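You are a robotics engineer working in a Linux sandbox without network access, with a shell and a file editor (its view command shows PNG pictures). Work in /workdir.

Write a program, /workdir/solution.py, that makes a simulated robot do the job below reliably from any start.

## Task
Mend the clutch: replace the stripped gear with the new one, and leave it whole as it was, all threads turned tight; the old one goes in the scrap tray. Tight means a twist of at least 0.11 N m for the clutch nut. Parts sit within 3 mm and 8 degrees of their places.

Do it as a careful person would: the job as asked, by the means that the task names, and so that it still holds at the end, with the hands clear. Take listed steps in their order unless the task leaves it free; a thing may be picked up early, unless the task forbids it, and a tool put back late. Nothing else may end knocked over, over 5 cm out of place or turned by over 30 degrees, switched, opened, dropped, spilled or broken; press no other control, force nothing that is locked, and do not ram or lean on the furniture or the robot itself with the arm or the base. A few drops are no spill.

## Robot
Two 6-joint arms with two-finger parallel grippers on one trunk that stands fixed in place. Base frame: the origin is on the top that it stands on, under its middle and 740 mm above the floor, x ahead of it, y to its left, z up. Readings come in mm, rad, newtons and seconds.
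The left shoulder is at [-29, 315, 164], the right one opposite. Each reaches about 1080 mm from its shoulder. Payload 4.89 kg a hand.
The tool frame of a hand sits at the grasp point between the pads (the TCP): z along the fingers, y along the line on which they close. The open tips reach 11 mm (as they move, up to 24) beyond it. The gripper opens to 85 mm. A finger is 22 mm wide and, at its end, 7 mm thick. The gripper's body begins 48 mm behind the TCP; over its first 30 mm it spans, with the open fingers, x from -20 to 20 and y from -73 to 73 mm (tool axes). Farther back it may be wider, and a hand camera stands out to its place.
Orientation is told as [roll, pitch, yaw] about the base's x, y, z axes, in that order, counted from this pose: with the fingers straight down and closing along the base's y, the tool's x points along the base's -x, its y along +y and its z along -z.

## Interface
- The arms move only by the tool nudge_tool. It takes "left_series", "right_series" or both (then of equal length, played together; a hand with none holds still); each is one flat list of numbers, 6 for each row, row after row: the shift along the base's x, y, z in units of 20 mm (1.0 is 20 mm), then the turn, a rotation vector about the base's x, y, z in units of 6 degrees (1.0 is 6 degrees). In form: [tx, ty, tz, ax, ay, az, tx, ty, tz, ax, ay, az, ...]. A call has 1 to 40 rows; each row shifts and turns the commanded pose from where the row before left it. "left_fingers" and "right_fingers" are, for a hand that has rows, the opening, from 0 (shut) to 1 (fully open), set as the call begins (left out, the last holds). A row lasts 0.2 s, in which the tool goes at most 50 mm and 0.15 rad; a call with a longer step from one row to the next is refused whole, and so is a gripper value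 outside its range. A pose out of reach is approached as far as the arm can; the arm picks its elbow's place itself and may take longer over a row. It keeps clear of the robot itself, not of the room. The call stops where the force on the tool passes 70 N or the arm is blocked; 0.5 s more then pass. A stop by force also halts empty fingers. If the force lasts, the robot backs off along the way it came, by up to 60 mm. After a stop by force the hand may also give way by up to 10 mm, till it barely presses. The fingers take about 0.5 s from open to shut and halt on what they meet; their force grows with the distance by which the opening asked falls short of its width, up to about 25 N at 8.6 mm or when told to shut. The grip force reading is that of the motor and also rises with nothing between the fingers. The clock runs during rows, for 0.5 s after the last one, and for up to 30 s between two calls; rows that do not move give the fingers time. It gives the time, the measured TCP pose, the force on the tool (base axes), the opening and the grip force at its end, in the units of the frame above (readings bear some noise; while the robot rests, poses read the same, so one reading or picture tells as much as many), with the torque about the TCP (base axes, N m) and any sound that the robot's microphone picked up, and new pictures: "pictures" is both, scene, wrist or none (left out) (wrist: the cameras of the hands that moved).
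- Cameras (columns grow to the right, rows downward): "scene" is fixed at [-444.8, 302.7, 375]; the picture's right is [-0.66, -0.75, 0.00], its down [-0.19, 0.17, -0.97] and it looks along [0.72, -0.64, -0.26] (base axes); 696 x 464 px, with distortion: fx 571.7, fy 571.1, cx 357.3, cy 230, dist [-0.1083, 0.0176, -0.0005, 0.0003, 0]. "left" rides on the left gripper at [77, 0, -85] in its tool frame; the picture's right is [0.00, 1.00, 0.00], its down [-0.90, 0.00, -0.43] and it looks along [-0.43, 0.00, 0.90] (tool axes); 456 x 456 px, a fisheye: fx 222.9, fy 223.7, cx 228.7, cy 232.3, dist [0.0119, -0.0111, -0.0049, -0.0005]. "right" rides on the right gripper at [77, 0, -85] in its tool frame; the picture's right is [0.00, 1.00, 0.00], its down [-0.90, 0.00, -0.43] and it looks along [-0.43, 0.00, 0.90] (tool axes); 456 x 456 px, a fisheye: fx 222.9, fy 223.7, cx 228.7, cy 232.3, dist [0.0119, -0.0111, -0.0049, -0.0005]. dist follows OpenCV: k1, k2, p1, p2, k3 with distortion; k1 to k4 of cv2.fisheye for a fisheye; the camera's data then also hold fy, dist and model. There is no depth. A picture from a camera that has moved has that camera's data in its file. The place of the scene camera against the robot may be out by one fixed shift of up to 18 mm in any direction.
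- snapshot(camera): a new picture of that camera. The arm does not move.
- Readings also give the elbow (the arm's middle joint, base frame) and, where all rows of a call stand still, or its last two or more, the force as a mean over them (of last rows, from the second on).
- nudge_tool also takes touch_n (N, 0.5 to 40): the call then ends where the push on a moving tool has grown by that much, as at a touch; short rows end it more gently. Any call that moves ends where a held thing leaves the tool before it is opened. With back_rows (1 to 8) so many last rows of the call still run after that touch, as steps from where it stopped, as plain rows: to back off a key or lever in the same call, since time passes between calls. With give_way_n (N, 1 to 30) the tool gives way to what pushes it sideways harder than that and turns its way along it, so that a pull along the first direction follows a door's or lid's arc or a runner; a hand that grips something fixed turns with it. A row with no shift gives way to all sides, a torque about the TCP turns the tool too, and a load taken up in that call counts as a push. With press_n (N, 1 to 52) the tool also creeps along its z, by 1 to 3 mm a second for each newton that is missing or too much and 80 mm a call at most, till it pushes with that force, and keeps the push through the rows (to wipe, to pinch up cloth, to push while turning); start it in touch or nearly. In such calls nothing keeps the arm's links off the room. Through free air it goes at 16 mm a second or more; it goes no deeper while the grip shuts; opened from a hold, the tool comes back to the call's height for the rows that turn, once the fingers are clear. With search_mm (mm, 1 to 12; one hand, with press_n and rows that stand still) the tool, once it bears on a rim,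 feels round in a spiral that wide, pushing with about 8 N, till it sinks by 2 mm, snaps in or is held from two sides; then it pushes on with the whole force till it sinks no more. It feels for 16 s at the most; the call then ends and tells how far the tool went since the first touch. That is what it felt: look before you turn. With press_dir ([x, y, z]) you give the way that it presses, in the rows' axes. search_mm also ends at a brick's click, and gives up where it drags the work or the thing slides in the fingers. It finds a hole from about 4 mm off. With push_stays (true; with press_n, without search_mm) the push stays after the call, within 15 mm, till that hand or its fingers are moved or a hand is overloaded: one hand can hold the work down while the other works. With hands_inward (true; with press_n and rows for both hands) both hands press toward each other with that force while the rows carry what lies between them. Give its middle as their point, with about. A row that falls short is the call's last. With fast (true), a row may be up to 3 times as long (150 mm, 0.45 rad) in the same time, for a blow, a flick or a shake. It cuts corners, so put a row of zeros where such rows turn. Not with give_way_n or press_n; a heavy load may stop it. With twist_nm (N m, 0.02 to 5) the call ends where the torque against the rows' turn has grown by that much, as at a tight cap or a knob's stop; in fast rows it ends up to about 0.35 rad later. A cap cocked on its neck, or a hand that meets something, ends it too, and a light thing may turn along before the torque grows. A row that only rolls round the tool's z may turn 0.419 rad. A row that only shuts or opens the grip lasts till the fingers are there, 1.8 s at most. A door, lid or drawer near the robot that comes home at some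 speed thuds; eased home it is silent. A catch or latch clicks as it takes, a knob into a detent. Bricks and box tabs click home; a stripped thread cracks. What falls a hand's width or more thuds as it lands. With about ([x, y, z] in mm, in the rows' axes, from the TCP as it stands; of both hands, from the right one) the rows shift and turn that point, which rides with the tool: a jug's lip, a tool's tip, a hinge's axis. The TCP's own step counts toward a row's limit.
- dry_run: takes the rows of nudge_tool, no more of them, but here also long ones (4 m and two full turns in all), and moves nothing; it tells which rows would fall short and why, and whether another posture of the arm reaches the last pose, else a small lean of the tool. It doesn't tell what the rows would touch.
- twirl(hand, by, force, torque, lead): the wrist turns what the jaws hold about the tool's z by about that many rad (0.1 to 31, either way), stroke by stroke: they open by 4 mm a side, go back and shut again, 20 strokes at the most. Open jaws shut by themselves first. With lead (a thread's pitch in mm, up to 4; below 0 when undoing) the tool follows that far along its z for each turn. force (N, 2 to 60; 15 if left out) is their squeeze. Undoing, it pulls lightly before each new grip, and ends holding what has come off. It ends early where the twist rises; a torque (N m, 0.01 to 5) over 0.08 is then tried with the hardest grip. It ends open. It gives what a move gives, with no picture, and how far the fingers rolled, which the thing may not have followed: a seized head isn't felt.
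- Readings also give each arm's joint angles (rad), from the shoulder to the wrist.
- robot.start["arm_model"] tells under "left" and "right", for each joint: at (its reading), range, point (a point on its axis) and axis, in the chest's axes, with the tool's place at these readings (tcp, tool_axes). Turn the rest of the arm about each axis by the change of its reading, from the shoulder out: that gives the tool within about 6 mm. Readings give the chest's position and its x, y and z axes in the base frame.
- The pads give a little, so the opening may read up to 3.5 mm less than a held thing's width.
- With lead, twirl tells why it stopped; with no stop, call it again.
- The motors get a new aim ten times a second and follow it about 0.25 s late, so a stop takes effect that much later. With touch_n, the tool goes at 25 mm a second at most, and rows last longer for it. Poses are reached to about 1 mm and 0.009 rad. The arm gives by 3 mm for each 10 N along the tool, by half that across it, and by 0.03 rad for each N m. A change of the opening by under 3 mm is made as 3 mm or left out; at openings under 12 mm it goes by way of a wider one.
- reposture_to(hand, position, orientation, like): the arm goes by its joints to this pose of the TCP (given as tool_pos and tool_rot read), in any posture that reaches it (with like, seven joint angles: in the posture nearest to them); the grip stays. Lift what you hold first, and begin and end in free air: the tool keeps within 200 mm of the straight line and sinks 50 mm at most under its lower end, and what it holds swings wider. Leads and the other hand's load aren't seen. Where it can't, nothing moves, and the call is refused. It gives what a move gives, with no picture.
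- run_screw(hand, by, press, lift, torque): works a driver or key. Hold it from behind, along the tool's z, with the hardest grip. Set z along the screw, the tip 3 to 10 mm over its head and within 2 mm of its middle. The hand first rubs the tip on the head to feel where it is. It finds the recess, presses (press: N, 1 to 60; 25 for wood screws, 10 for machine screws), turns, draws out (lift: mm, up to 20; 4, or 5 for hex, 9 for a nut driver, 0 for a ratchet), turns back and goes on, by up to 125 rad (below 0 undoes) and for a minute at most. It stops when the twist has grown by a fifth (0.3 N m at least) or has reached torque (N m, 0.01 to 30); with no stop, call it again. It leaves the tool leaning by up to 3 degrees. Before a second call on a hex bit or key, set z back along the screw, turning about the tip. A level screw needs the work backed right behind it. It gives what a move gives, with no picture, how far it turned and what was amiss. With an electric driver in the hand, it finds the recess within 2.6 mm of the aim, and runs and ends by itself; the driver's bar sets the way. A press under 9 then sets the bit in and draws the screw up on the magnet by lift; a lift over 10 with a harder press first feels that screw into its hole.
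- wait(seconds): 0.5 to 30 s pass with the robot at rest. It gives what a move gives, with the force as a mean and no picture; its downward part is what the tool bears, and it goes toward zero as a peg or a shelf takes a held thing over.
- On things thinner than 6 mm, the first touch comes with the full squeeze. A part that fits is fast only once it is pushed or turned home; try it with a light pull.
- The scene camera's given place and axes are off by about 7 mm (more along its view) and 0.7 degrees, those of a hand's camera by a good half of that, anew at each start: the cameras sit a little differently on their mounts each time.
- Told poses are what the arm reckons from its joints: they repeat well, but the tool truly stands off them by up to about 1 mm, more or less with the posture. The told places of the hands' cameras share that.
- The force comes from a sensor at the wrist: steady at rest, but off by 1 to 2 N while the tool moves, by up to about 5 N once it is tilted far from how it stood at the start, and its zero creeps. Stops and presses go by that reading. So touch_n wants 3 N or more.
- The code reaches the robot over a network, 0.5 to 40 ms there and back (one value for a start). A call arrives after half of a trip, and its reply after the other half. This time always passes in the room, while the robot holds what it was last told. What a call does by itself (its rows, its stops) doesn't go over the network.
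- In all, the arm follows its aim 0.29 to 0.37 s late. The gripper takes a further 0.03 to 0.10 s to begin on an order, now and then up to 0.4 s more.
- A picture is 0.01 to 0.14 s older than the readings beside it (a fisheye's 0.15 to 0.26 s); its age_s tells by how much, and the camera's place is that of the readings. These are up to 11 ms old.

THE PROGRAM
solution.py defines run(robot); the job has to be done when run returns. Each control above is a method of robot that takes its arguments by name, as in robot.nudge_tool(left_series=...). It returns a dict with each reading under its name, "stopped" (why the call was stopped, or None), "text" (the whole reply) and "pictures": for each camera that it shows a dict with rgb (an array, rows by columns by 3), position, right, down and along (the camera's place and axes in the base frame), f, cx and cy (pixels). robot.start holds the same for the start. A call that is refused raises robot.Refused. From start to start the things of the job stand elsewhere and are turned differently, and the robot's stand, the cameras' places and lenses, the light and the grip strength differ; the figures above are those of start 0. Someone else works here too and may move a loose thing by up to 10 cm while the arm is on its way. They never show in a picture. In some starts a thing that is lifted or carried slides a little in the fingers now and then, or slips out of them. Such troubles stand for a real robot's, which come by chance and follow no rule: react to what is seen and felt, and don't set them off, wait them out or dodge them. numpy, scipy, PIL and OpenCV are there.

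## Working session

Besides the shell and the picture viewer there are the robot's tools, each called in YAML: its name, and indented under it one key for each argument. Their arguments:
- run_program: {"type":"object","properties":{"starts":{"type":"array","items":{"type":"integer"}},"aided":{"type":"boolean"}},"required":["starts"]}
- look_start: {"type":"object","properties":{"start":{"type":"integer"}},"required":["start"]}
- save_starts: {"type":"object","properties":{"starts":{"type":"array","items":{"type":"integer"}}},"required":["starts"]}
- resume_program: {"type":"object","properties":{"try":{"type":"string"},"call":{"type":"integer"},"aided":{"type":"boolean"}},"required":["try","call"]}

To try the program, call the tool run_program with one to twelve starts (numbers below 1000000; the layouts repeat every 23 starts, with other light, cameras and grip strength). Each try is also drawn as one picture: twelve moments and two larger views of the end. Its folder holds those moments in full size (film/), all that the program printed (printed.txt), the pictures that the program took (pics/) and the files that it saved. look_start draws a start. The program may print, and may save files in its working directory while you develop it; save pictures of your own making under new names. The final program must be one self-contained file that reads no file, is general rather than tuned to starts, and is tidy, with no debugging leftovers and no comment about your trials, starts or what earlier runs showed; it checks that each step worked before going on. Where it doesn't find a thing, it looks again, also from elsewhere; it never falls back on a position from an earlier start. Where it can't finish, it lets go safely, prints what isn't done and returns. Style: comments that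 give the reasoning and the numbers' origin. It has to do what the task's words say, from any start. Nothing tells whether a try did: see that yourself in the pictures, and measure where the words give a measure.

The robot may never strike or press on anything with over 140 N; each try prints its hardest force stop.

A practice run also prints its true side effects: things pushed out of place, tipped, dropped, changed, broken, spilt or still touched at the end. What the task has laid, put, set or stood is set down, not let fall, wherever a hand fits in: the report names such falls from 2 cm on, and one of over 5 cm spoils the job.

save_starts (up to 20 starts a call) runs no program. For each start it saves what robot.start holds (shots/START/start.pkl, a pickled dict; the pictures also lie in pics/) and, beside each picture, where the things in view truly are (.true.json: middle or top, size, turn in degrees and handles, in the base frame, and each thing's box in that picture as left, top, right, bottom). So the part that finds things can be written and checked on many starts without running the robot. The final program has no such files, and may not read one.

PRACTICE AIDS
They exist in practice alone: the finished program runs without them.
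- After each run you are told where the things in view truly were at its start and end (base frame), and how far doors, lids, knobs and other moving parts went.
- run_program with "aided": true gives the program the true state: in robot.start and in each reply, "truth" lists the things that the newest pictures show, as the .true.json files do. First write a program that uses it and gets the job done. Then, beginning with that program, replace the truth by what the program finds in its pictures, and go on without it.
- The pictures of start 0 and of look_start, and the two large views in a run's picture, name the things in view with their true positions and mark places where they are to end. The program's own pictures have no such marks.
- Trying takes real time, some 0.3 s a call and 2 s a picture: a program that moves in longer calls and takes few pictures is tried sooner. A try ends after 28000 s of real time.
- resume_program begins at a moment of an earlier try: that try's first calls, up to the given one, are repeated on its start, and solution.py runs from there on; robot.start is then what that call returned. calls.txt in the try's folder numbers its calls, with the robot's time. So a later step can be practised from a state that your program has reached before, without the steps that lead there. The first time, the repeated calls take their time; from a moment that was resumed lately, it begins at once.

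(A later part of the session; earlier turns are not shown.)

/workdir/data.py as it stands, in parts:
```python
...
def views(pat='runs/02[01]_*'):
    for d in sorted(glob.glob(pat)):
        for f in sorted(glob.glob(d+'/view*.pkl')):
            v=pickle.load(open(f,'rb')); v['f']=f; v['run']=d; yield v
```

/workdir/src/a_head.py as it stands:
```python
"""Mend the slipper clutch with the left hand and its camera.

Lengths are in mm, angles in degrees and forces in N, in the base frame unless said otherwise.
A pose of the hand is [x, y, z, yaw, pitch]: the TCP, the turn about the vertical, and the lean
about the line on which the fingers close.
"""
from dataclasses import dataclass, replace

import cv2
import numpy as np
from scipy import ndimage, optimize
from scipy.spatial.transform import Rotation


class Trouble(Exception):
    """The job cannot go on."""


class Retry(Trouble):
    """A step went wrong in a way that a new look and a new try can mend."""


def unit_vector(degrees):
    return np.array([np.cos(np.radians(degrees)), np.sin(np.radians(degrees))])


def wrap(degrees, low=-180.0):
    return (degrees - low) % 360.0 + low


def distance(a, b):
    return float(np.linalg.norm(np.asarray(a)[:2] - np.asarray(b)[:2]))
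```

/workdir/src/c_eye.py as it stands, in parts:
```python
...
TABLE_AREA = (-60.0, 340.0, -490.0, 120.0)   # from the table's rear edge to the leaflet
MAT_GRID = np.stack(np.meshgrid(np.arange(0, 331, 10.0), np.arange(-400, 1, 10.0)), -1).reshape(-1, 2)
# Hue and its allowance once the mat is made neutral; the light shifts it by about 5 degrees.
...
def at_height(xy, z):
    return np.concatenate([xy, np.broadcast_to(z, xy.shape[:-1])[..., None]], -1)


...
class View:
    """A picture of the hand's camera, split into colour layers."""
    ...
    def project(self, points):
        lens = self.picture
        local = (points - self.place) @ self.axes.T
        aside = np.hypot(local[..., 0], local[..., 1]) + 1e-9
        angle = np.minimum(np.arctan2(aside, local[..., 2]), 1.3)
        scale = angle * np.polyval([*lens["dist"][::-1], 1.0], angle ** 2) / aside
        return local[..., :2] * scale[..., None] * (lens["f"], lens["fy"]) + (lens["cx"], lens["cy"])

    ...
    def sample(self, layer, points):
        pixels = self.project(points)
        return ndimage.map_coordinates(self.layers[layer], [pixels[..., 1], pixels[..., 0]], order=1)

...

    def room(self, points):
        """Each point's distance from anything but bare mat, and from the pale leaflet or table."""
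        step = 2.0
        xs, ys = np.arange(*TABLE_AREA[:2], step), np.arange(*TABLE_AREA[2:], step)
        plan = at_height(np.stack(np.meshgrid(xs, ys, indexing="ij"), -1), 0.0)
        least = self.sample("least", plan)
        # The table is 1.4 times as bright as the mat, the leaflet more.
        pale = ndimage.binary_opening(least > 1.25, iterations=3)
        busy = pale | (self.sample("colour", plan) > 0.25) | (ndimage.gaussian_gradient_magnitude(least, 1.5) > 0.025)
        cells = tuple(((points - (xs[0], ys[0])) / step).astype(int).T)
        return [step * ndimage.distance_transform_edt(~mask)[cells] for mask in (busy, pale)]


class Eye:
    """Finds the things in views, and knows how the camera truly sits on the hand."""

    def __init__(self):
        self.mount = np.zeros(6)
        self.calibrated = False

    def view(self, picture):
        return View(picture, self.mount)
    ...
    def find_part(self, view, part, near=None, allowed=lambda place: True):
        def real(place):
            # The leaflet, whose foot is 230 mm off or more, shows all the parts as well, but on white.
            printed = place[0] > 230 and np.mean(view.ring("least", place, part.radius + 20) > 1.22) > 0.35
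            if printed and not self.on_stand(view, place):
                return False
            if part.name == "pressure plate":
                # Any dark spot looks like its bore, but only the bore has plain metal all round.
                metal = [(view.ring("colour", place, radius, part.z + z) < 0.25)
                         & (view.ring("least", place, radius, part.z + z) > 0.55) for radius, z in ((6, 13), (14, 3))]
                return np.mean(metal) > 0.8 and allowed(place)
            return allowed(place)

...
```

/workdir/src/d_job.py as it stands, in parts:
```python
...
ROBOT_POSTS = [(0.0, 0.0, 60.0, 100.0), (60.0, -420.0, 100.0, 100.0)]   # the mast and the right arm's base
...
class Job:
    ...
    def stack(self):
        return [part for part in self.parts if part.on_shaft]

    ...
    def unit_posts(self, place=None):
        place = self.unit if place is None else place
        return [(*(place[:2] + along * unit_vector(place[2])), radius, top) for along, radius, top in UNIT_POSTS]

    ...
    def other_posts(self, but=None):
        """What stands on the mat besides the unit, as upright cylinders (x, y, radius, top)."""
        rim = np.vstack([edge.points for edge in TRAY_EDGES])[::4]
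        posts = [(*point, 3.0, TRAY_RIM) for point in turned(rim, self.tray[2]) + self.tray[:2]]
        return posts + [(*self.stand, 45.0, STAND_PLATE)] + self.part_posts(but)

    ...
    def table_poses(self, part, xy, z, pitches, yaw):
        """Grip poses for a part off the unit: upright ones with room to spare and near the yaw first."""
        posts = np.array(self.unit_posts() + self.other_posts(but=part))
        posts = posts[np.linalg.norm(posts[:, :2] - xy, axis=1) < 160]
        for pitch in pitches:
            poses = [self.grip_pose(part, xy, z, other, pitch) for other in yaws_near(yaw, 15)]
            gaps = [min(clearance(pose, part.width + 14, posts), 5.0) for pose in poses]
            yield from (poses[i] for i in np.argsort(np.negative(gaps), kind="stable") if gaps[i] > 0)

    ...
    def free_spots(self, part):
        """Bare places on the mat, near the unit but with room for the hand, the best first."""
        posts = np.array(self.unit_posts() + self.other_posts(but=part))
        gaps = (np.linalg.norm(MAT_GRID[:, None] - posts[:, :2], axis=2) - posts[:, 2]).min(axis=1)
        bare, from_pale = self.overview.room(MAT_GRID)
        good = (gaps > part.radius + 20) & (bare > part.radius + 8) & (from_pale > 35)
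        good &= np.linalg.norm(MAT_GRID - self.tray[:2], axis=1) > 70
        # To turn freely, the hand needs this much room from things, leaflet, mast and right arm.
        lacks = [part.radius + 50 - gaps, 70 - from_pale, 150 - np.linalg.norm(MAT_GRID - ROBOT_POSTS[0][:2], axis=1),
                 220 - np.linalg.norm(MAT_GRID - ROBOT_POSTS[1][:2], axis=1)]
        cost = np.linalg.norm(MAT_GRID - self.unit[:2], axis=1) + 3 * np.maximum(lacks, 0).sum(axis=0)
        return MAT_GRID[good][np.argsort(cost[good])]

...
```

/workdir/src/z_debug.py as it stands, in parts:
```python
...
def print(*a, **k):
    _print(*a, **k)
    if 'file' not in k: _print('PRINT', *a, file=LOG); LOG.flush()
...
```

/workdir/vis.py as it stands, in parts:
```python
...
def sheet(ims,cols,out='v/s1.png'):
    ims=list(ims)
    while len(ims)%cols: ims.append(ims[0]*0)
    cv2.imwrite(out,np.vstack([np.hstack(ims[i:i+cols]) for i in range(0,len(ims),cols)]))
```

```bash
cd /workdir && sed -n '420,800p' src/d_job.py; cat src/z_debug.py; cat mk.sh; cat room.py; ls runs | tail -20
```

```text
            # The light press keeps the unit from turning along, and the nut on its thread.
            sweep = way * min(high - low, 360 * abs(turns - self.turns))
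            hand.play(STILL * 2 + hand.roll_rows(sweep, 23.0), press_n=7.0)
            self.turns += sweep / 360
            self.unit = np.append(hand.position[:2], self.unit[2])
            hand.fingers(self.nut.width + 12)
        hand.rise(TRAVEL_Z)

    def tighten_nut(self):
        """Run the nut down to near its seat, by its height, and turn it home under the fingertips."""
        hand = self.hand
        for _ in range(ATTEMPTS):
            if self.turns > 1.3:
                self.run_nut(0.9)
            low, high = self.free_yaws(self.unit)
            self.turns = self.touch_nut(high) - self.nut_top
            if self.turns <= 1.3:
                self.press_on_nut()
                while hand.pose[3] > low + 35:
                    hand.play(hand.roll_rows(low + 25 - hand.pose[3], 10.0),
                              press_n=NUT_PRESS, push_stays=True, twist_nm=0.12)
                    if self.twist_nut(-5.0, 4) > TIGHT:
                        hand.rise(TRAVEL_Z)
                        return
                self.turns = 0.0
            hand.rise(TRAVEL_Z)
        raise Trouble("the nut does not get tight")

    # ----- the unit as a whole -----

    def carry_unit(self, goal):
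        """Lift the unit by its tight nut, just clear of the mat, and set it down at the goal."""
        hand = self.hand
        turn = wrap(goal[2] - self.unit[2])
        yaws = [yaw for yaw in yaws_near(hand.pose[3], 30) if YAW_MIN <= yaw + turn <= YAW_MAX]

        def at_goal(pose):
            return self.grip_pose(self.nut, goal, self.nut.seat, pose[3] + turn, pose[4])

        hovers = (raised(self.grip_pose(self.nut, self.unit, self.nut.seat, yaw, pitch), 25)
                  for pitch in PITCHES for yaw in yaws)
        hover, way = self.first_way(hovers, lambda pose: [raised(pose, -27), raised(at_goal(pose), -2)])
        hand.go(*way, opening=self.nut.width + 14)
        pose = raised(hover, -25)
        self.close_on(self.nut, pose)
        hand.go(raised(pose, 7), raised(at_goal(pose), 7), step=4.0)
        self.unit = np.array(goal, float)
        hand.feel_down(pose[2] - 2)
        hand.fingers(self.nut.width + 14)
        hand.rise(TRAVEL_Z, step=15.0)
        self.look_at_unit(yaws_near(hand.pose[3]))
        if distance(self.unit, goal) > 10:
            raise Retry("the drive unit did not come along")

    def workable(self, xy, margin):
        """Whether upright fingers get down to the gear all round a place, whichever way they face."""
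        return all(self.hand.way_to([*(xy + margin * unit_vector(bearing)), 78.0, yaw, 0.0])
                   for bearing, yaw in ((0, 60), (90, -30), (180, -120), (270, -210)))

    def make_room(self):
        """Close behind the mast or beside the right arm, the arm cannot stand upright over the unit."""
        self.look_at_unit(yaws_near(self.hand.pose[3]))
        if self.workable(self.unit[:2], 8.0):
            return
        others = np.array(self.other_posts() + ROBOT_POSTS)
        for reach in (25, 40, 60, 80, 110):
            for bearing in range(0, 360, 30):
                shift = np.append(reach * unit_vector(bearing), 0.0)
                posts = np.array([post for share in (0.5, 1.0) for post in self.unit_posts(self.unit + share * shift)])
                gaps = np.linalg.norm(posts[:, None, :2] - others[:, :2], axis=2) - posts[:, 2:3] - others[:, 2]
                goal = self.unit + shift
                if gaps.min() > 0 and goal[0] > 0 and self.workable(goal[:2], 16.0):
                    self.carry_unit(goal)
                    return
        raise Trouble("the hand has no room to work on the drive unit")

    def put_unit_back(self):
        self.look_at_unit(yaws_near(self.hand.pose[3]))
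        if distance(self.unit, self.home) > 18 or abs(wrap(self.unit[2] - self.home[2])) > 14:
            self.carry_unit(self.home)

    # ----- the whole -----

    def check_scrap(self):
        self.hand.fingers(85)
        self.find_things(self.old_gear)
        if not self.in_tray(self.old_gear.xy, self.old_gear.radius - 3):
            self.take_off(self.old_gear)
            raise Retry("the stripped gear was not in the tray")

    def recover(self):
        """Get the hand empty and free, and find out anew where everything is."""
        hand, part = self.hand, self.carried
        if part and hand.held_width:
            hand.rise(TRAVEL_Z, step=5.0)
            self.lay_aside(part)
        else:
            hand.fingers(hand.width + 10)
            hand.rise(TRAVEL_Z, step=15.0)
        self.find_things()
        if self.carried:   # it has fallen
            part.z = 0.0
            self.find_things(part)
            self.carried = None

    def persist(self, step, *arguments):
        for attempt in range(ATTEMPTS):
            try:
                if attempt:
                    self.recover()
                return step(*arguments)
            except Retry as why:
                print(f"{why}; trying again")
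        raise Trouble("trying again did not help")

    def let_go(self):
        hand = self.hand
        if self.carried and hand.held_width:
            try:
                hand.rise(TRAVEL_Z, step=5.0)
                self.lay_aside(self.carried)
            except Trouble:
                hand.feel_down(20.0, step=3.0)
        hand.fingers(hand.width + 10)
        hand.rise(CLEAR_Z, step=15.0)

    def begin(self):
        self.hand.rise(CLEAR_Z)
        self.find_things(self.new_gear)

    def steps(self):
        return [("find the things", self.begin), ("check the camera", self.calibrate), ("make room", self.make_room),
                ("loosen the nut", self.loosen_nut),
                *((f"take off the {part.name}", self.take_off, part)
                  for part in (self.nut, self.spring, self.plate, self.old_gear)),
                *((f"put on the {part.name}", self.put_on, part)
                  for part in (self.new_gear, self.plate, self.spring, self.nut)),
                ("tighten the nut", self.tighten_nut), ("put the unit back", self.put_unit_back),
                ("see that the stripped gear is in the tray", self.check_scrap)]


def run(robot):
    job = Job(robot)
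    steps = job.steps()
    try:
        park_right_arm(robot)
        while steps:
            job.persist(*steps[0][1:])
            steps.pop(0)
        print("The clutch is mended.")
    except (Trouble, robot.Refused) as why:
        print(f"Stopped, as {why}. Not done: {'; '.join(step[0] for step in steps)}.")
        try:
            job.let_go()
        except (Trouble, robot.Refused) as why:
            print(f"The hand could not get clear, as {why}.")


# ---- development only ----
import sys, time
_play = Hand.play
_seen = {}
LOG = open('log.txt', 'w')
def _dbg_play(self, rows, opening=None, picture=False, **o):
    f = sys._getframe(1); names = []
    while f and len(names) < 4:
        names.append(f.f_code.co_name); f = f.f_back
    try:
        return _play(self, rows, opening, picture, **o)
    finally:
        l = self.reply
        extra = [x for x in l['text'].split('\n') if not x.startswith(('time_s', 'left_', 'right_', 'chest', 'left joints', 'right joints'))]
        print(l['time_s'], '<'.join(names), len(rows), opening, o or '', 'pos', l['left_tool_pos'], 'aim', np.round(self.pose, 1).tolist(), 'F', np.round(self.force, 1).tolist(), 'Tz', self.twist, 'w', self.width, l['left_grasp_force'], [x[:110] for x in extra] or '', file=LOG)
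        for t in l.get('truth', []):
            if 'centre' not in t or 'plug' in t['name']: continue
            c = np.array(t['centre']); rel = self.axes.T @ (c - self.position)
            old = _seen.get(t['name'])
            if old is not None:
                still = np.linalg.norm(c - old[0]) < 2.6 and abs(t['tilt'] - old[2]) < 3 and (t['name'] not in ('drive unit', 'leaflet') or abs(wrap(t['yaw'] - old[3])) < 3)
                rides = np.linalg.norm(rel - old[1]) < 1.8 and abs(t['tilt'] - old[2]) < 3 and t['name'] != 'drive unit'
                if not still and not rides:
                    print('      MOVED', t['name'], old[0].tolist(), '->', c.tolist(), 'rel', np.round(old[1], 1).tolist(), '->', np.round(rel, 1).tolist(), 'tilt', old[2], t['tilt'], 'yaw', old[3], t['yaw'], file=LOG)
            _seen[t['name']] = (c, rel, t['tilt'], t['yaw'])
        LOG.flush()
Hand.play = _dbg_play
import pickle
_n = [0]
_view = Job.view
def _dbg_view(self):
    w = _view(self); h = self.hand; _n[0] += 1
    f = sys._getframe(1)
    who = f.f_back.f_code.co_name if f.f_code.co_name == 'look_at' else f.f_code.co_name
    pickle.dump(dict(pic=w.picture, p=h.position, R=h.axes, width=h.width, held=h.held_width, who=who, t=h.reply['time_s'], mount=self.eye.mount,
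                     truth={t['name']: t for t in h.reply.get('truth', []) if 'centre' in t}), open(f'view{_n[0]:03d}.pkl', 'wb'))
    print('   view', _n[0], who, file=LOG)
    return w
Job.view = _dbg_view
def _trace(cls, name):
    fn = getattr(cls, name)
    def wrapped(self, *a, **k):
        r = fn(self, *a, **k)
        names = [x.name for x in a if isinstance(x, Part)]
        print('   =', name, *names, None if r is None else np.round(r, 2).tolist(), *([np.round(self.mount, 1).tolist()] if name == 'calibrate' else []), file=LOG)
        return r
    setattr(cls, name, wrapped)
for _k in ('find_unit', 'find_tray', 'find_part', 'held_shift', 'calibrate'): _trace(Eye, _k)
for _k in ('touch_nut', 'twist_nut'): _trace(Job, _k)
_print = print
def print(*a, **k):
    _print(*a, **k)
    if 'file' not in k: _print('PRINT', *a, file=LOG); LOG.flush()
_run = run
def run(robot):
    t0 = time.time()
    _run(robot)
    print('real', round(time.time() - t0), {k: (v[0].tolist(), v[2], v[3]) for k, v in _seen.items() if k in ('drive unit', 'clutch nut')})
#!/bin/bash
# mk.sh aid|dev|final
cd /workdir
case $1 in
 aid) cat src/a_head.py src/b_hand.py src/c_aid.py src/d_job.py src/z_debug.py > solution.py;;
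 dev) cat src/a_head.py src/b_hand.py src/c_eye.py src/d_job.py src/z_debug.py > solution.py;;
 final) cat src/a_head.py src/b_hand.py src/c_eye.py src/d_job.py > solution.py;;
esac
python -c "import ast;ast.parse(open('solution.py').read())"
from vis import *
M=pickle.load(open('mounts2.pkl','rb')); ims=[]
G=np.stack(np.meshgrid(np.arange(-58,338,2.),np.arange(-488,118,2.),indexing='ij'),-1)
for v in views():
    if v['f'].endswith('001.pkl'):
        w=View(v['pic'],M[v['run']]); b,p=[a.reshape(G.shape[:2]) for a in w.room(G.reshape(-1,2))]
        px=w.project(at_height(G,0.)).astype(np.float32); im=cv2.remap(v['pic']['rgb'],px[...,0],px[...,1],1)[:,:,::-1].copy()
        im[(b>19)&(p>35),1]=190; im[(b>32)&(p>70),2]=255; im[p==0,0]=255
        ims.append(cv2.resize(im,None,fx=1.5,fy=1.5))
sheet(ims,3)
010_start0
011_start0
012_start0
013_start0
014_start0
015_start0
016_start0
017_start0
018_start0
019_start12
020_start1
021_start28
021_start29
021_start30
021_start33
021_start39
021_start40
021_start45
021_start46
022_start8
```

```bash
cd /workdir && ls shots | wc -l; ls; python - <<'E'
import json,glob,os
for s in range(23):
    seen={}
    for f in glob.glob(f'shots/{s}/pics/*.true.json'):
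        d=json.load(open(f))
        ts=d if isinstance(d,list) else d.get('things',d)
        for t in ts:
            seen[t['name']]=t
    if s==0: print(list(seen)); print(seen.get('leaflet'))
    out=[]
    for k in seen:
        t=seen[k]
        if any(w in k for w in ('drive unit','leaflet','tray','new','stand')):
            c=t.get('centre') or t.get('top') or t.get('middle')
            out.append(f"{k[:9]} {[round(x) for x in c[:2]] if c else None} {t.get('yaw')}")
    print(s,' | '.join(sorted(out)))
E
```

```text
26
data.py
ev.py
ex.py
geo.py
lib0.py
mk.sh
mont.py
mounts.pkl
mounts2.pkl
pics
room.py
runs
sheet.py
shots
solution.py
src
start0
summ.py
v
vis.py
zoom.py
['drive unit', 'new gear', 'pressure plate', 'clutch spring', 'clutch nut', 'stripped gear', 'scrap tray', 'leaflet']
{'name': 'leaflet', 'centre': [382.0, -156.0, 133.0], 'size': [420.0, 193.0, 265.0], 'yaw': -87.0, 'tilt': 0, 'foot_top_z': [0.0, 265.0], 'box': [6, 120, 320, 288]}
0 drive uni [109, -219] -76.0 | leaflet [382, -156] -87.0 | new gear [155, -342] -84.0 | scrap tra [200, -25] -90.0
1 drive uni [136, -205] -86.0 | leaflet [329, -108] -82.0 | new gear [161, -327] -110.0 | scrap tra [150, -25] -90.0
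2 drive uni [127, -161] -94.0 | gear stan [163, -313] -127.0 | leaflet [377, -142] -89.0 | new gear [163, -313] -127.0 | scrap tra [200, -25] -90.0
3 drive uni [201, -177] -53.0 | leaflet [376, -154] -89.0 | new gear [150, -312] -90.0 | scrap tra [59, -200] 160.0
4 drive uni [252, -166] -66.0 | gear stan [229, -344] -69.0 | leaflet [419, -182] -91.0 | new gear [229, -344] -69.0 | scrap tra [113, -177] -58.0
5 drive uni [80, -130] -100.0 | leaflet [416, -260] -90.0 | new gear [131, -280] -69.0 | scrap tra [205, -142] 103.0
6 drive uni [58, -182] -126.0 | leaflet [395, -129] -99.0 | new gear [192, -312] -103.0 | scrap tra [200, -25] -90.0
7 drive uni [184, -173] -165.0 | leaflet [387, -241] -96.0 | new gear [98, -297] -75.0 | scrap tra [200, -25] -90.0
8 drive uni [5, -154] -70.0 | leaflet [379, -240] -90.0 | new gear [30, -270] -101.0 | scrap tra [205, -205] -158.0
9 drive uni [138, -167] -27.0 | gear stan [150, -300] -74.0 | leaflet [352, -238] -86.0 | new gear [150, -300] -74.0 | scrap tra [150, -25] -90.0
10 drive uni [162, -200] -85.0 | leaflet [375, -140] -84.0 | new gear [34, -288] -60.0 | scrap tra [150, -25] -90.0
11 drive uni [213, -169] -135.0 | leaflet [405, -135] -92.0 | new gear [162, -318] -122.0 | scrap tra [200, -25] -90.0
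12 drive uni [60, -130] -74.0 | gear stan [253, -245] -124.0 | leaflet [429, -190] -90.0 | new gear [253, -245] -124.0 | scrap tra [238, -102] 98.0
13 drive uni [216, -163] -64.0 | gear stan [232, -366] -82.0 | leaflet [393, -149] -93.0 | new gear [232, -366] -82.0 | scrap tra [200, -25] -90.0
14 drive uni [266, -194] -116.0 | leaflet [431, -164] -90.0 | new gear [173, -331] -101.0 | scrap tra [200, -25] -90.0
15 drive uni [266, -177] -74.0 | gear stan [255, -300] -86.0 | leaflet [430, -186] -90.0 | new gear [255, -300] -86.0 | scrap tra [110, -182] -167.0
16 drive uni [83, -141] -101.0 | gear stan [216, -352] -113.0 | leaflet [407, -196] -93.0 | new gear [216, -352] -113.0 | scrap tra [205, -220] 57.0
17 drive uni [289, -310] -88.0 | gear stan [151, -313] -100.0 | leaflet [429, -190] -90.0 | new gear [151, -313] -100.0 | scrap tra [173, -171] -111.0
18 drive uni [103, -195] -42.0 | leaflet [398, -162] -89.0 | new gear [146, -307] -83.0 | scrap tra [200, -25] -90.0
19 drive uni [71, -187] -77.0 | gear stan [198, -332] -64.0 | leaflet [406, -81] -85.0 | new gear [198, -332] -64.0 | scrap tra [200, -25] -90.0
20 drive uni [262, -116] -120.0 | gear stan [199, -336] -127.0 | leaflet [429, -190] -90.0 | new gear [199, -336] -127.0 | scrap tra [122, -145] -178.0
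21 drive uni [243, -163] -65.0 | leaflet [420, -178] -92.0 | new gear [257, -293] -64.0 | scrap tra [94, -222] 20.0
22 drive uni [62, -178] -40.0 | gear stan [208, -378] -107.0 | leaflet [425, -229] -88.0 | new gear [208, -378] -107.0 | scrap tra [219, -136] 174.0
```

```bash
cd /workdir && cat vis.py data.py; ls v | tail -5
```

```text
src=open('/workdir/src/a_head.py').read()+open('/workdir/src/b_hand.py').read()+open('/workdir/src/c_eye.py').read()
exec(src)
from data import *
import collections
def true_unit(v):
    t=v['truth'].get('drive unit')
    return None if t is None else np.array([*(np.array(t['centre'][:2]) + 2 * unit_vector(t['yaw'])), t['yaw']])
def stack_of(v,parts):
    u=true_unit(v); out=[]
    for p in parts:
        t=v['truth'].get(p.name)
        if u is not None and t and distance(t['centre'],u)<4 and 55<t['centre'][2]<110: out.append(p)
    return out
def draw(view,tr,place,sc=4,half=80,c=None,text=''):
    px=view.project(view.place+tr.rays@view.axes); mp=view.project(at_height(turned(tr.points,place[2])+place[:2],tr.heights))
    c=(mp.max(0)+mp.min(0))/2 if c is None else c
    c=np.round(c)
    im=cv2.getRectSubPix(view.picture['rgb'],(2*half+1,2*half+1),tuple(c))[:,:,::-1]
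    im=cv2.resize(im,None,fx=sc,fy=sc,interpolation=cv2.INTER_CUBIC)
    for q,col in((mp,(255,0,255)),(px[tr.clear],(0,255,255))):
        for a in q: cv2.circle(im,tuple(np.round(((a-c+half+.5)*sc-.5)*16).astype(int)),16,col,-1,cv2.LINE_AA,4)
    cv2.putText(im,text,(3,12),0,.4,(0,255,255),1)
    return im
def sheet(ims,cols,out='v/s1.png'):
    ims=list(ims)
    while len(ims)%cols: ims.append(ims[0]*0)
    cv2.imwrite(out,np.vstack([np.hstack(ims[i:i+cols]) for i in range(0,len(ims),cols)]))
import pickle,glob,numpy as np
def views(pat='runs/02[01]_*'):
    for d in sorted(glob.glob(pat)):
        for f in sorted(glob.glob(d+'/view*.pkl')):
            v=pickle.load(open(f,'rb')); v['f']=f; v['run']=d; yield v
b.jpg
s1.png
s2.png
sc0.jpg
sc1.jpg
```

```bash
cd /workdir && python - <<'E'
import re
s=open('src/c_eye.py').read()
old=s[s.index('    def room(self, points):'):s.index('class Eye:')]
new='''    def room(self, points):
        """Each point's distance from anything but bare mat, which is plain and of the grey card's shade."""
        step = 2.0
        xs, ys = np.arange(*TABLE_AREA[:2], step), np.arange(*TABLE_AREA[2:], step)
        plan = at_height(np.stack(np.meshgrid(xs, ys, indexing="ij"), -1), 0.0)
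        least = self.sample("least", plan)
        busy = ((self.sample("colour", plan) > 0.25) | (least < 0.45) | (least > 1.45)
                | (ndimage.gaussian_gradient_magnitude(least, 1.5) > 0.025))
        cells = (points - (xs[0], ys[0])) / step
        return step * ndimage.map_coordinates(ndimage.distance_transform_edt(~busy), np.moveaxis(cells, -1, 0), order=0)


'''
open('src/c_eye.py','w').write(s.replace(old,new))
E
cat > room.py <<'E'
from vis import *
M=pickle.load(open('mounts2.pkl','rb')); ims=[]
G=np.stack(np.meshgrid(np.arange(-58,338,2.),np.arange(-488,118,2.),indexing='ij'),-1)
for v in views():
    if v['f'].endswith('001.pkl'):
        w=View(v['pic'],M[v['run']]); b=w.room(G); a=w.room(G+(35,0))
        px=w.project(at_height(G,0.)).astype(np.float32); im=cv2.remap(v['pic']['rgb'],px[...,0],px[...,1],1)[:,:,::-1].copy()
        im[(b>19)&(a>20),1]=190; im[(b>26)&(a>35),2]=255; im[b==0,0]=255
        t=v['truth']['leaflet']; n=unit_vector(t['yaw']+90); f=np.array(t['centre'][:2])-96.5*n; d=unit_vector(t['yaw'])
        P=[((q-(-58,-488))/2)[::-1].astype(int) for q in (f-210*d,f+210*d)]
        cv2.line(im,tuple(P[0]),tuple(P[1]),(0,0,255),1)
        ims.append(cv2.resize(im,None,fx=1.5,fy=1.5))
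sheet(ims,3)
E
python room.py
```

```text
(no output)
```

View /workdir/v/s1.png

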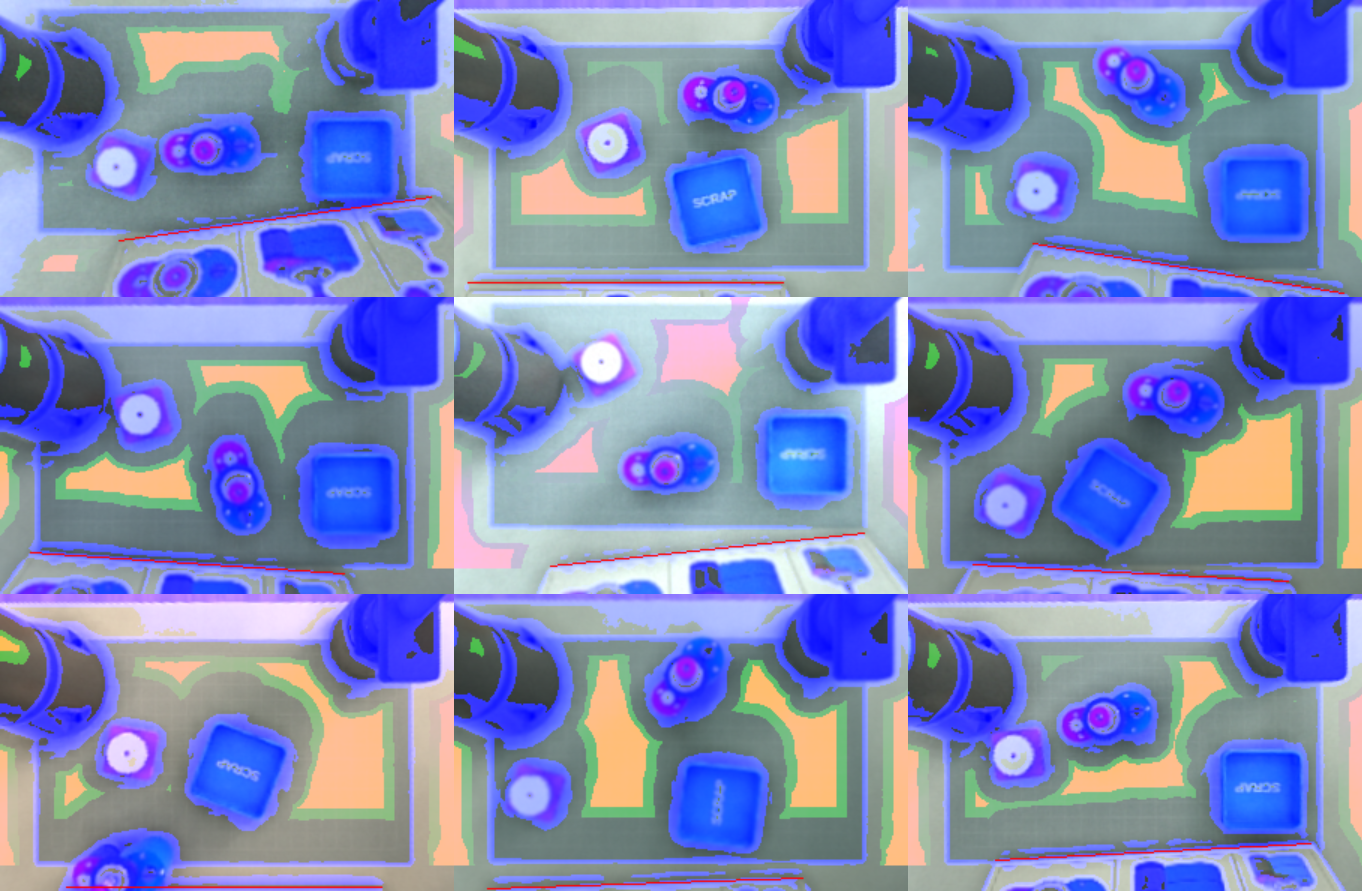

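```bash
cd /workdir && python - <<'E'
s=open('src/d_job.py').read()
old=s[s.index('        bare, from_pale = self.overview.room(MAT_GRID)'):s.index('        cost = np.linalg.norm(MAT_GRID - self.unit')]
new='''        # The leaflet's foot hardly shows against the mat, but its shadow and its print do.
        from_leaflet = np.maximum(LEAFLET_X - MAT_GRID[:, 0], 35 + self.overview.room(MAT_GRID + (35, 0)))
        good = (gaps > part.radius + 20) & (self.overview.room(MAT_GRID) > part.radius + 6) & (from_leaflet > 55)
        good &= np.linalg.norm(MAT_GRID - self.tray[:2], axis=1) > 70
        # To turn freely, the hand needs this much room from things, leaflet, mast and right arm.
        lacks = [part.radius + 50 - gaps, 70 - from_leaflet, 150 - np.linalg.norm(MAT_GRID - ROBOT_POSTS[0][:2], axis=1),
                 220 - np.linalg.norm(MAT_GRID - ROBOT_POSTS[1][:2], axis=1)]
'''
s=s.replace(old,new)
s=s.replace("posts = np.array(self.unit_posts() + self.other_posts(but=part))\n        gaps = (np.linalg.norm(MAT_GRID","posts = np.array(ROBOT_POSTS + self.unit_posts() + self.other_posts(but=part))\n        gaps = (np.linalg.norm(MAT_GRID")
open('src/d_job.py','w').write(s)
s=open('src/c_eye.py').read()
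s=s.replace("MAT_GRID = np","LEAFLET_X = 230.0                            # the leaflet stands at the mat's far edge, no nearer than this\nMAT_GRID = np",1)
s=s.replace("""            # The leaflet, whose foot is 230 mm off or more, shows all the parts as well, but on white.
            printed = place[0] > 230 and""","""            # The leaflet shows all the parts as well, but on white.
            printed = place[0] > LEAFLET_X and""")
open('src/c_eye.py','w').write(s)
E
./mk.sh dev
```

```text
(no output)
```

run_program:
  starts: [0,1,8,30,40,39]
  aided: true

```text
start 0: the program ran to its end; ended at 421 s after 382 calls; force stops 0; side effects: none; picture: runs/023_start0/film.png
truly, at the start (base frame, mm): drive unit middle [109.0, -219.0, 51.0], turned -76.0 degrees; new gear middle [155.0, -342.0, 17.0], turned -84.0 degrees; pressure plate middle [109.0, -221.0, 71.0], turned -76.0 degrees; clutch spring middle [109.0, -221.0, 85.0], turned -76.0 degrees; clutch nut middle [109.0, -221.0, 98.0], turned -76.0 degrees; stripped gear middle [109.0, -221.0, 62.0], turned -76.0 degrees; scrap tray top [200.0, -25.0, 4.0], turned -90.0 degrees; leaflet middle [382.0, -156.0, 133.0], turned -87.0 degrees; scrap tray middle [200.0, -25.0, 11.0], turned -90.0 degrees
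truly, at the end (base frame, mm): drive unit middle [108.0, -215.0, 51.0], turned -74.0 degrees; new gear middle [109.0, -216.0, 62.0], turned -28.0 degrees; pressure plate middle [200.0, -25.0, 18.0], turned 3.0 degrees; clutch spring middle [19.0, -200.0, 7.0], turned -69.0 degrees; clutch nut middle [189.0, -190.0, 7.0], turned 57.0 degrees; stripped gear middle [200.0, -25.0, 8.0], turned 5.0 degrees; scrap tray top [200.0, -25.0, 4.0], turned -90.0 degrees; gear stand middle [155.0, -343.0, 9.0], turned -84.0 degrees; leaflet middle [409.0, -161.0, 133.0], turned -92.0 degrees; scrap tray middle [200.0, -25.0, 11.0], turned -90.0 degrees
the part slipped out of the fingers; trying again
the fingers met something on their way to the pressure plate; trying again
Stopped, as the pressure plate cannot be measured. Not done: put on the pressure plate; put on the clutch spring; put on the clutch nut; tighten the nut; put the unit back; see that the stripped gear is in the tray.
real 387 {'drive unit': ([108.0, -215.0, 51.0], 0, -74.0), 'clutch nut': ([189.0, -190.0, 7.0], 0, 57.0)}

start 1: the program ran to its end; ended at 252 s after 596 calls; force stops 0; side effects: none; picture: runs/023_start1/film.png
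truly, at the start (base frame, mm): drive unit middle [136.0, -205.0, 51.0], turned -86.0 degrees; new gear middle [161.0, -327.0, 17.0], turned -110.0 degrees; pressure plate middle [136.0, -207.0, 71.0], turned -86.0 degrees; clutch spring middle [136.0, -207.0, 85.0], turned -86.0 degrees; clutch nut middle [136.0, -207.0, 98.0], turned -86.0 degrees; stripped gear middle [136.0, -207.0, 62.0], turned -86.0 degrees; scrap tray top [150.0, -25.0, 4.0], turned -90.0 degrees; leaflet middle [329.0, -108.0, 133.0], turned -82.0 degrees; scrap tray middle [150.0, -25.0, 11.0], turned -90.0 degrees
truly, at the end (base frame, mm): drive unit middle [136.0, -207.0, 51.0], turned -85.0 degrees; new gear middle [161.0, -327.0, 17.0], turned -110.0 degrees; pressure plate middle [136.0, -209.0, 72.0], turned -85.0 degrees; clutch spring middle [69.0, -130.0, 7.0], turned -85.0 degrees; clutch nut middle [49.0, -200.0, 7.0], turned 18.0 degrees; stripped gear middle [136.0, -209.0, 62.0], turned -85.0 degrees; scrap tray top [150.0, -25.0, 4.0], turned -90.0 degrees; leaflet middle [329.0, -108.0, 133.0], turned -82.0 degrees; gear stand middle [161.0, -327.0, 9.0], turned -110.0 degrees; scrap tray middle [150.0, -25.0, 11.0], turned -90.0 degrees
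the arm reaches none of the poses that would do; trying again
the arm reaches none of the poses that would do; trying again
the arm reaches none of the poses that would do; trying again
the arm reaches none of the poses that would do; trying again
the arm reaches none of the poses that would do; trying again
the arm reaches none of the poses that would do; trying again
the arm reaches none of the poses that would do; trying again
the arm reaches none of the poses that would do; trying again
Stopped, as trying again did not help. Not done: take off the pressure plate; take off the stripped gear; put on the new gear; put on the pressure plate; put on the clutch spring; put on the clutch nut; tighten the nut; put the unit back; see that the stripped gear is in the tray.
real 324 {'drive unit': ([136.0, -207.0, 51.0], 0, -85.0), 'clutch nut': ([49.0, -200.0, 7.0], 0, 18.0)}

start 8: the program ran to its end; ended at 575 s after 475 calls; force stops 0; side effects: none; picture: runs/023_start8/film.png
truly, at the start (base frame, mm): drive unit middle [5.0, -154.0, 51.0], turned -70.0 degrees; new gear middle [30.0, -270.0, 17.0], turned -101.0 degrees; pressure plate middle [5.0, -155.0, 71.0], turned -70.0 degrees; clutch nut middle [5.0, -155.0, 98.0], turned -70.0 degrees; stripped gear middle [5.0, -155.0, 62.0], turned -70.0 degrees; scrap tray top [205.0, -205.0, 4.0], turned -158.0 degrees; leaflet middle [379.0, -240.0, 133.0], turned -90.0 degrees; scrap tray middle [205.0, -205.0, 11.0], turned -158.0 degrees
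truly, at the end (base frame, mm): drive unit middle [5.0, -154.0, 51.0], turned -69.0 degrees; new gear middle [6.0, -156.0, 61.0], turned 141.0 degrees; pressure plate middle [6.0, -156.0, 71.0], turned -74.0 degrees; clutch nut middle [6.0, -156.0, 98.0], turned 46.0 degrees; stripped gear middle [205.0, -207.0, 8.0], turned 6.0 degrees; scrap tray top [205.0, -205.0, 4.0], turned -158.0 degrees; leaflet middle [379.0, -240.0, 133.0], turned -90.0 degrees; scrap tray middle [205.0, -205.0, 11.0], turned -158.0 degrees; gear stand middle [29.0, -269.0, 9.0], turned -101.0 degrees
The clutch is mended.
real 482 {'drive unit': ([5.0, -154.0, 51.0], 0, -69.0), 'clutch nut': ([6.0, -156.0, 98.0], 0, 46.0)}

start 30: the program ran to its end; ended at 600 s after 509 calls; force stops 0; side effects: none; picture: runs/023_start30/film.png
truly, at the start (base frame, mm): drive unit middle [184.0, -173.0, 51.0], turned -165.0 degrees; new gear middle [98.0, -297.0, 17.0], turned -75.0 degrees; pressure plate middle [182.0, -173.0, 71.0], turned -165.0 degrees; clutch spring middle [182.0, -173.0, 85.0], turned -165.0 degrees; clutch nut middle [182.0, -173.0, 98.0], turned -165.0 degrees; stripped gear middle [182.0, -173.0, 62.0], turned -165.0 degrees; scrap tray top [200.0, -25.0, 4.0], turned -90.0 degrees; leaflet middle [387.0, -241.0, 133.0], turned -96.0 degrees; gear stand middle [98.0, -297.0, 9.0], turned -75.0 degrees; scrap tray middle [200.0, -25.0, 11.0], turned -90.0 degrees
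truly, at the end (base frame, mm): drive unit middle [186.0, -175.0, 51.0], turned -167.0 degrees; new gear middle [184.0, -175.0, 61.0], turned -111.0 degrees; pressure plate middle [184.0, -175.0, 71.0], turned -168.0 degrees; clutch spring middle [184.0, -175.0, 85.0], turned 173.0 degrees; clutch nut middle [184.0, -175.0, 98.0], turned -95.0 degrees; stripped gear middle [201.0, -25.0, 8.0], turned -174.0 degrees; scrap tray top [200.0, -25.0, 4.0], turned -90.0 degrees; leaflet middle [387.0, -241.0, 133.0], turned -96.0 degrees; scrap tray middle [200.0, -25.0, 11.0], turned -90.0 degrees; gear stand middle [98.0, -297.0, 9.0], turned -75.0 degrees
the part slipped out of the fingers; trying again
The clutch is mended.
real 478 {'drive unit': ([186.0, -175.0, 51.0], 0, -167.0), 'clutch nut': ([184.0, -175.0, 98.0], 0, -95.0)}

start 40: the program ran to its end; ended at 559 s after 413 calls; force stops 0; side effects: none; picture: runs/023_start40/film.png
truly, at the start (base frame, mm): drive unit middle [289.0, -310.0, 51.0], turned -88.0 degrees; new gear middle [151.0, -313.0, 17.0], turned -100.0 degrees; pressure plate middle [289.0, -312.0, 71.0], turned -88.0 degrees; clutch spring middle [289.0, -312.0, 85.0], turned -88.0 degrees; clutch nut middle [289.0, -312.0, 98.0], turned -88.0 degrees; stripped gear middle [289.0, -312.0, 62.0], turned -88.0 degrees; scrap tray top [173.0, -171.0, 4.0], turned -111.0 degrees; leaflet middle [429.0, -190.0, 133.0], turned -90.0 degrees; gear stand middle [151.0, -313.0, 9.0], turned -100.0 degrees; scrap tray middle [173.0, -171.0, 11.0], turned -111.0 degrees
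truly, at the end (base frame, mm): drive unit middle [291.0, -318.0, 51.0], turned -89.0 degrees; new gear middle [292.0, -320.0, 61.0], turned 166.0 degrees; pressure plate middle [291.0, -320.0, 71.0], turned -78.0 degrees; clutch spring middle [291.0, -320.0, 85.0], turned -108.0 degrees; clutch nut middle [291.0, -320.0, 98.0], turned -30.0 degrees; stripped gear middle [173.0, -172.0, 8.0], turned 5.0 degrees; scrap tray top [173.0, -171.0, 4.0], turned -111.0 degrees; scrap tray middle [173.0, -171.0, 11.0], turned -111.0 degrees; leaflet middle [429.0, -190.0, 133.0], turned -90.0 degrees; gear stand middle [151.0, -313.0, 9.0], turned -100.0 degrees
the pressure plate has slid in the fingers; trying again
The clutch is mended.
real 455 {'drive unit': ([291.0, -318.0, 51.0], 0, -89.0), 'clutch nut': ([291.0, -320.0, 98.0], 0, -30.0)}

start 39: the program ran to its end; ended at 558 s after 392 calls; force stops 0; side effects: none; picture: runs/023_start39/film.png
truly, at the start (base frame, mm): drive unit middle [83.0, -141.0, 51.0], turned -101.0 degrees; new gear middle [216.0, -352.0, 17.0], turned -113.0 degrees; pressure plate middle [82.0, -143.0, 71.0], turned -101.0 degrees; clutch spring middle [82.0, -143.0, 85.0], turned -101.0 degrees; clutch nut middle [82.0, -143.0, 98.0], turned -101.0 degrees; stripped gear middle [82.0, -143.0, 62.0], turned -101.0 degrees; scrap tray top [205.0, -220.0, 4.0], turned 57.0 degrees; leaflet middle [407.0, -196.0, 133.0], turned -93.0 degrees; gear stand middle [216.0, -352.0, 9.0], turned -113.0 degrees; scrap tray middle [205.0, -220.0, 11.0], turned 57.0 degrees
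truly, at the end (base frame, mm): drive unit middle [83.0, -140.0, 51.0], turned -101.0 degrees; new gear middle [82.0, -141.0, 61.0], turned -40.0 degrees; pressure plate middle [82.0, -141.0, 71.0], turned -96.0 degrees; clutch nut middle [82.0, -142.0, 98.0], turned -28.0 degrees; stripped gear middle [205.0, -220.0, 8.0], turned -175.0 degrees; scrap tray top [205.0, -220.0, 4.0], turned 57.0 degrees; leaflet middle [407.0, -196.0, 133.0], turned -93.0 degrees; scrap tray middle [205.0, -220.0, 11.0], turned 57.0 degrees; gear stand middle [216.0, -351.0, 9.0], turned -113.0 degrees
The clutch is mended.
real 468 {'drive unit': ([83.0, -140.0, 51.0], 0, -101.0), 'clutch nut': ([82.0, -142.0, 98.0], 0, -28.0)}
```

```bash
cd /workdir && for s in 0 1 8 30 40 39; do echo "== $s"; grep -n -B1 "MOVED\|PRINT" runs/023_start$s/log.txt | grep -v "run_nut\|^--" | grep -v "MOVED drive unit" | cut -c1-260 | grep -A0 "MOVED\|PRINT" | grep -v '^--'| head -24; done
```

```text
== 0
154:      MOVED pressure plate [109.0, -222.0, 74.0] -> [109.0, -221.0, 91.0] rel [0.7, -0.3, 22.9] -> [0.6, -0.1, 45.6] tilt 0 0 yaw -74.0 -75.0
155:      MOVED stripped gear [108.0, -222.0, 62.0] -> [108.0, -221.0, 81.0] rel [1.8, -0.2, 34.9] -> [1.6, -0.0, 55.6] tilt 0 0 yaw -74.0 -74.0
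156:PRINT the part slipped out of the fingers; trying again
159:      MOVED pressure plate [109.0, -221.0, 91.0] -> [108.0, -218.0, 72.0] rel [0.6, -0.1, 45.6] -> [1.6, 3.0, 64.6] tilt 0 0 yaw -75.0 -77.0
160:      MOVED stripped gear [108.0, -221.0, 81.0] -> [108.0, -217.0, 62.0] rel [1.6, -0.0, 55.6] -> [1.6, 4.1, 74.6] tilt 0 0 yaw -74.0 -75.0
236:      MOVED leaflet [382.0, -156.0, 133.0] -> [385.0, -157.0, 133.0] rel [-13.8, 279.8, 19.5] -> [-152.1, -30.6, -57.4] tilt 0 0 yaw -87.0 -87.0
241:      MOVED leaflet [385.0, -157.0, 133.0] -> [391.0, -158.0, 133.0] rel [-152.3, -30.5, -57.8] -> [-141.5, 51.1, -58.6] tilt 0 0 yaw -87.0 -88.0
246:      MOVED leaflet [391.0, -158.0, 133.0] -> [396.0, -159.0, 133.0] rel [-141.7, 51.2, -58.7] -> [-158.9, 44.0, -59.2] tilt 0 0 yaw -88.0 -89.0
257:      MOVED leaflet [396.0, -159.0, 133.0] -> [402.0, -160.0, 133.0] rel [-195.1, 20.1, 196.2] -> [-152.5, 43.7, -58.1] tilt 0 0 yaw -89.0 -90.0
271:      MOVED leaflet [404.0, -160.0, 133.0] -> [407.0, -161.0, 133.0] rel [-140.1, 57.4, -75.5] -> [-141.6, 59.4, -76.2] tilt 0 0 yaw -91.0 -91.0
272:PRINT the fingers met something on their way to the pressure plate; trying again
326:PRINT Stopped, as the pressure plate cannot be measured. Not done: put on the pressure plate; put on the clutch spring; put on the clutch nut; tighten the nut; put the unit back; see that the stripped gear is in the tray.
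329:PRINT real 387 {'drive unit': ([108.0, -215.0, 51.0], 0, -74.0), 'clutch nut': ([189.0, -190.0, 7.0], 0, 57.0)}
== 1
153:PRINT the arm reaches none of the poses that would do; trying again
155:PRINT the arm reaches none of the poses that would do; trying again
156:PRINT the arm reaches none of the poses that would do; trying again
157:PRINT the arm reaches none of the poses that would do; trying again
158:PRINT the arm reaches none of the poses that would do; trying again
159:PRINT the arm reaches none of the poses that would do; trying again
160:PRINT the arm reaches none of the poses that would do; trying again
161:PRINT the arm reaches none of the poses that would do; trying again
162:PRINT Stopped, as trying again did not help. Not done: take off the pressure plate; take off the stripped gear; put on the new gear; put on the pressure plate; put on the clutch spring; put on the clutch nut; tighten the nut; put the unit back; see that th
166:PRINT real 324 {'drive unit': ([136.0, -207.0, 51.0], 0, -85.0), 'clutch nut': ([49.0, -200.0, 7.0], 0, 18.0)}
== 8
143:      MOVED clutch spring [5.0, -155.0, 85.0] -> [31.0, -172.0, 85.0] rel [195.7, 23.6, 243.5] -> [40.6, -0.4, 67.1] tilt 0 0 yaw -70.0 -58.0
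290:      MOVED new gear [31.0, -172.0, 62.0] -> [33.0, -174.0, 62.0] rel [-0.2, -1.5, 64.7] -> [1.2, 0.7, 62.0] tilt 0 0 yaw 152.0 152.0
291:      MOVED pressure plate [31.0, -172.0, 72.0] -> [33.0, -174.0, 72.0] rel [-0.2, -1.5, 54.7] -> [1.3, 0.7, 52.0] tilt 0 0 yaw -63.0 -63.0
367:      MOVED new gear [6.0, -155.0, 68.0] -> [6.0, -156.0, 61.0] rel [0.0, -0.7, 57.2] -> [-0.6, 0.1, 64.2] tilt 0 0 yaw 140.0 141.0
368:      MOVED pressure plate [6.0, -155.0, 78.0] -> [6.0, -156.0, 71.0] rel [0.1, -0.7, 47.2] -> [-0.6, 0.1, 54.2] tilt 0 0 yaw -74.0 -74.0
369:      MOVED clutch nut [6.0, -155.0, 105.0] -> [6.0, -156.0, 98.0] rel [0.2, -0.6, 20.2] -> [-0.5, 0.1, 27.2] tilt 0 0 yaw 45.0 46.0
382:PRINT The clutch is mended.
383:PRINT real 482 {'drive unit': ([5.0, -154.0, 51.0], 0, -69.0), 'clutch nut': ([6.0, -156.0, 98.0], 0, 46.0)}
== 30
190:      MOVED new gear [98.0, -296.0, 32.0] -> [201.0, -308.0, 29.0] rel [0.0, -0.1, 18.6] -> [0.5, -0.3, 17.9] tilt 0 5 yaw -75.0 -74.0
194:      MOVED new gear [201.0, -308.0, 6.0] -> [201.0, -308.0, 4.0] rel [0.1, -0.1, 17.5] -> [0.3, -0.1, 19.3] tilt 5 0 yaw -74.0 -74.0
253:      MOVED clutch spring [200.0, -249.0, 22.0] -> [200.0, -249.0, 7.0] rel [1.1, -0.2, 19.7] -> [1.0, 0.2, 142.9] tilt 0 0 yaw -165.0 -170.0
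254:PRINT the part slipped out of the fingers; trying again
268:      MOVED clutch spring [200.0, -249.0, 7.0] -> [191.0, -260.0, 7.0] rel [-1.3, -69.4, 322.6] -> [-1.3, -11.7, 63.8] tilt 0 0 yaw -170.0 -170.0
270:      MOVED clutch spring [191.0, -260.0, 7.0] -> [151.0, -307.0, 7.0] rel [-1.3, -11.7, 63.8] -> [-0.3, -73.7, 63.8] tilt 0 0 yaw -170.0 -170.0
412:PRINT The clutch is mended.
413:PRINT real 478 {'drive unit': ([186.0, -175.0, 51.0], 0, -167.0), 'clutch nut': ([184.0, -175.0, 98.0], 0, -95.0)}
== 40
214:      MOVED pressure plate [219.0, -59.0, 21.0] -> [297.0, -356.0, 131.0] rel [0.8, -0.1, 22.9] -> [0.7, 0.2, 20.5] tilt 0 0 yaw -73.0 -66.0
219:PRINT the pressure plate has slid in the fingers; trying again
371:PRINT The clutch is mended.
372:PRINT real 455 {'drive unit': ([291.0, -318.0, 51.0], 0, -89.0), 'clutch nut': ([291.0, -320.0, 98.0], 0, -30.0)}
== 39
345:PRINT The clutch is mended.
346:PRINT real 468 {'drive unit': ([83.0, -140.0, 51.0], 0, -101.0), 'clutch nut': ([82.0, -142.0, 98.0], 0, -28.0)}
```

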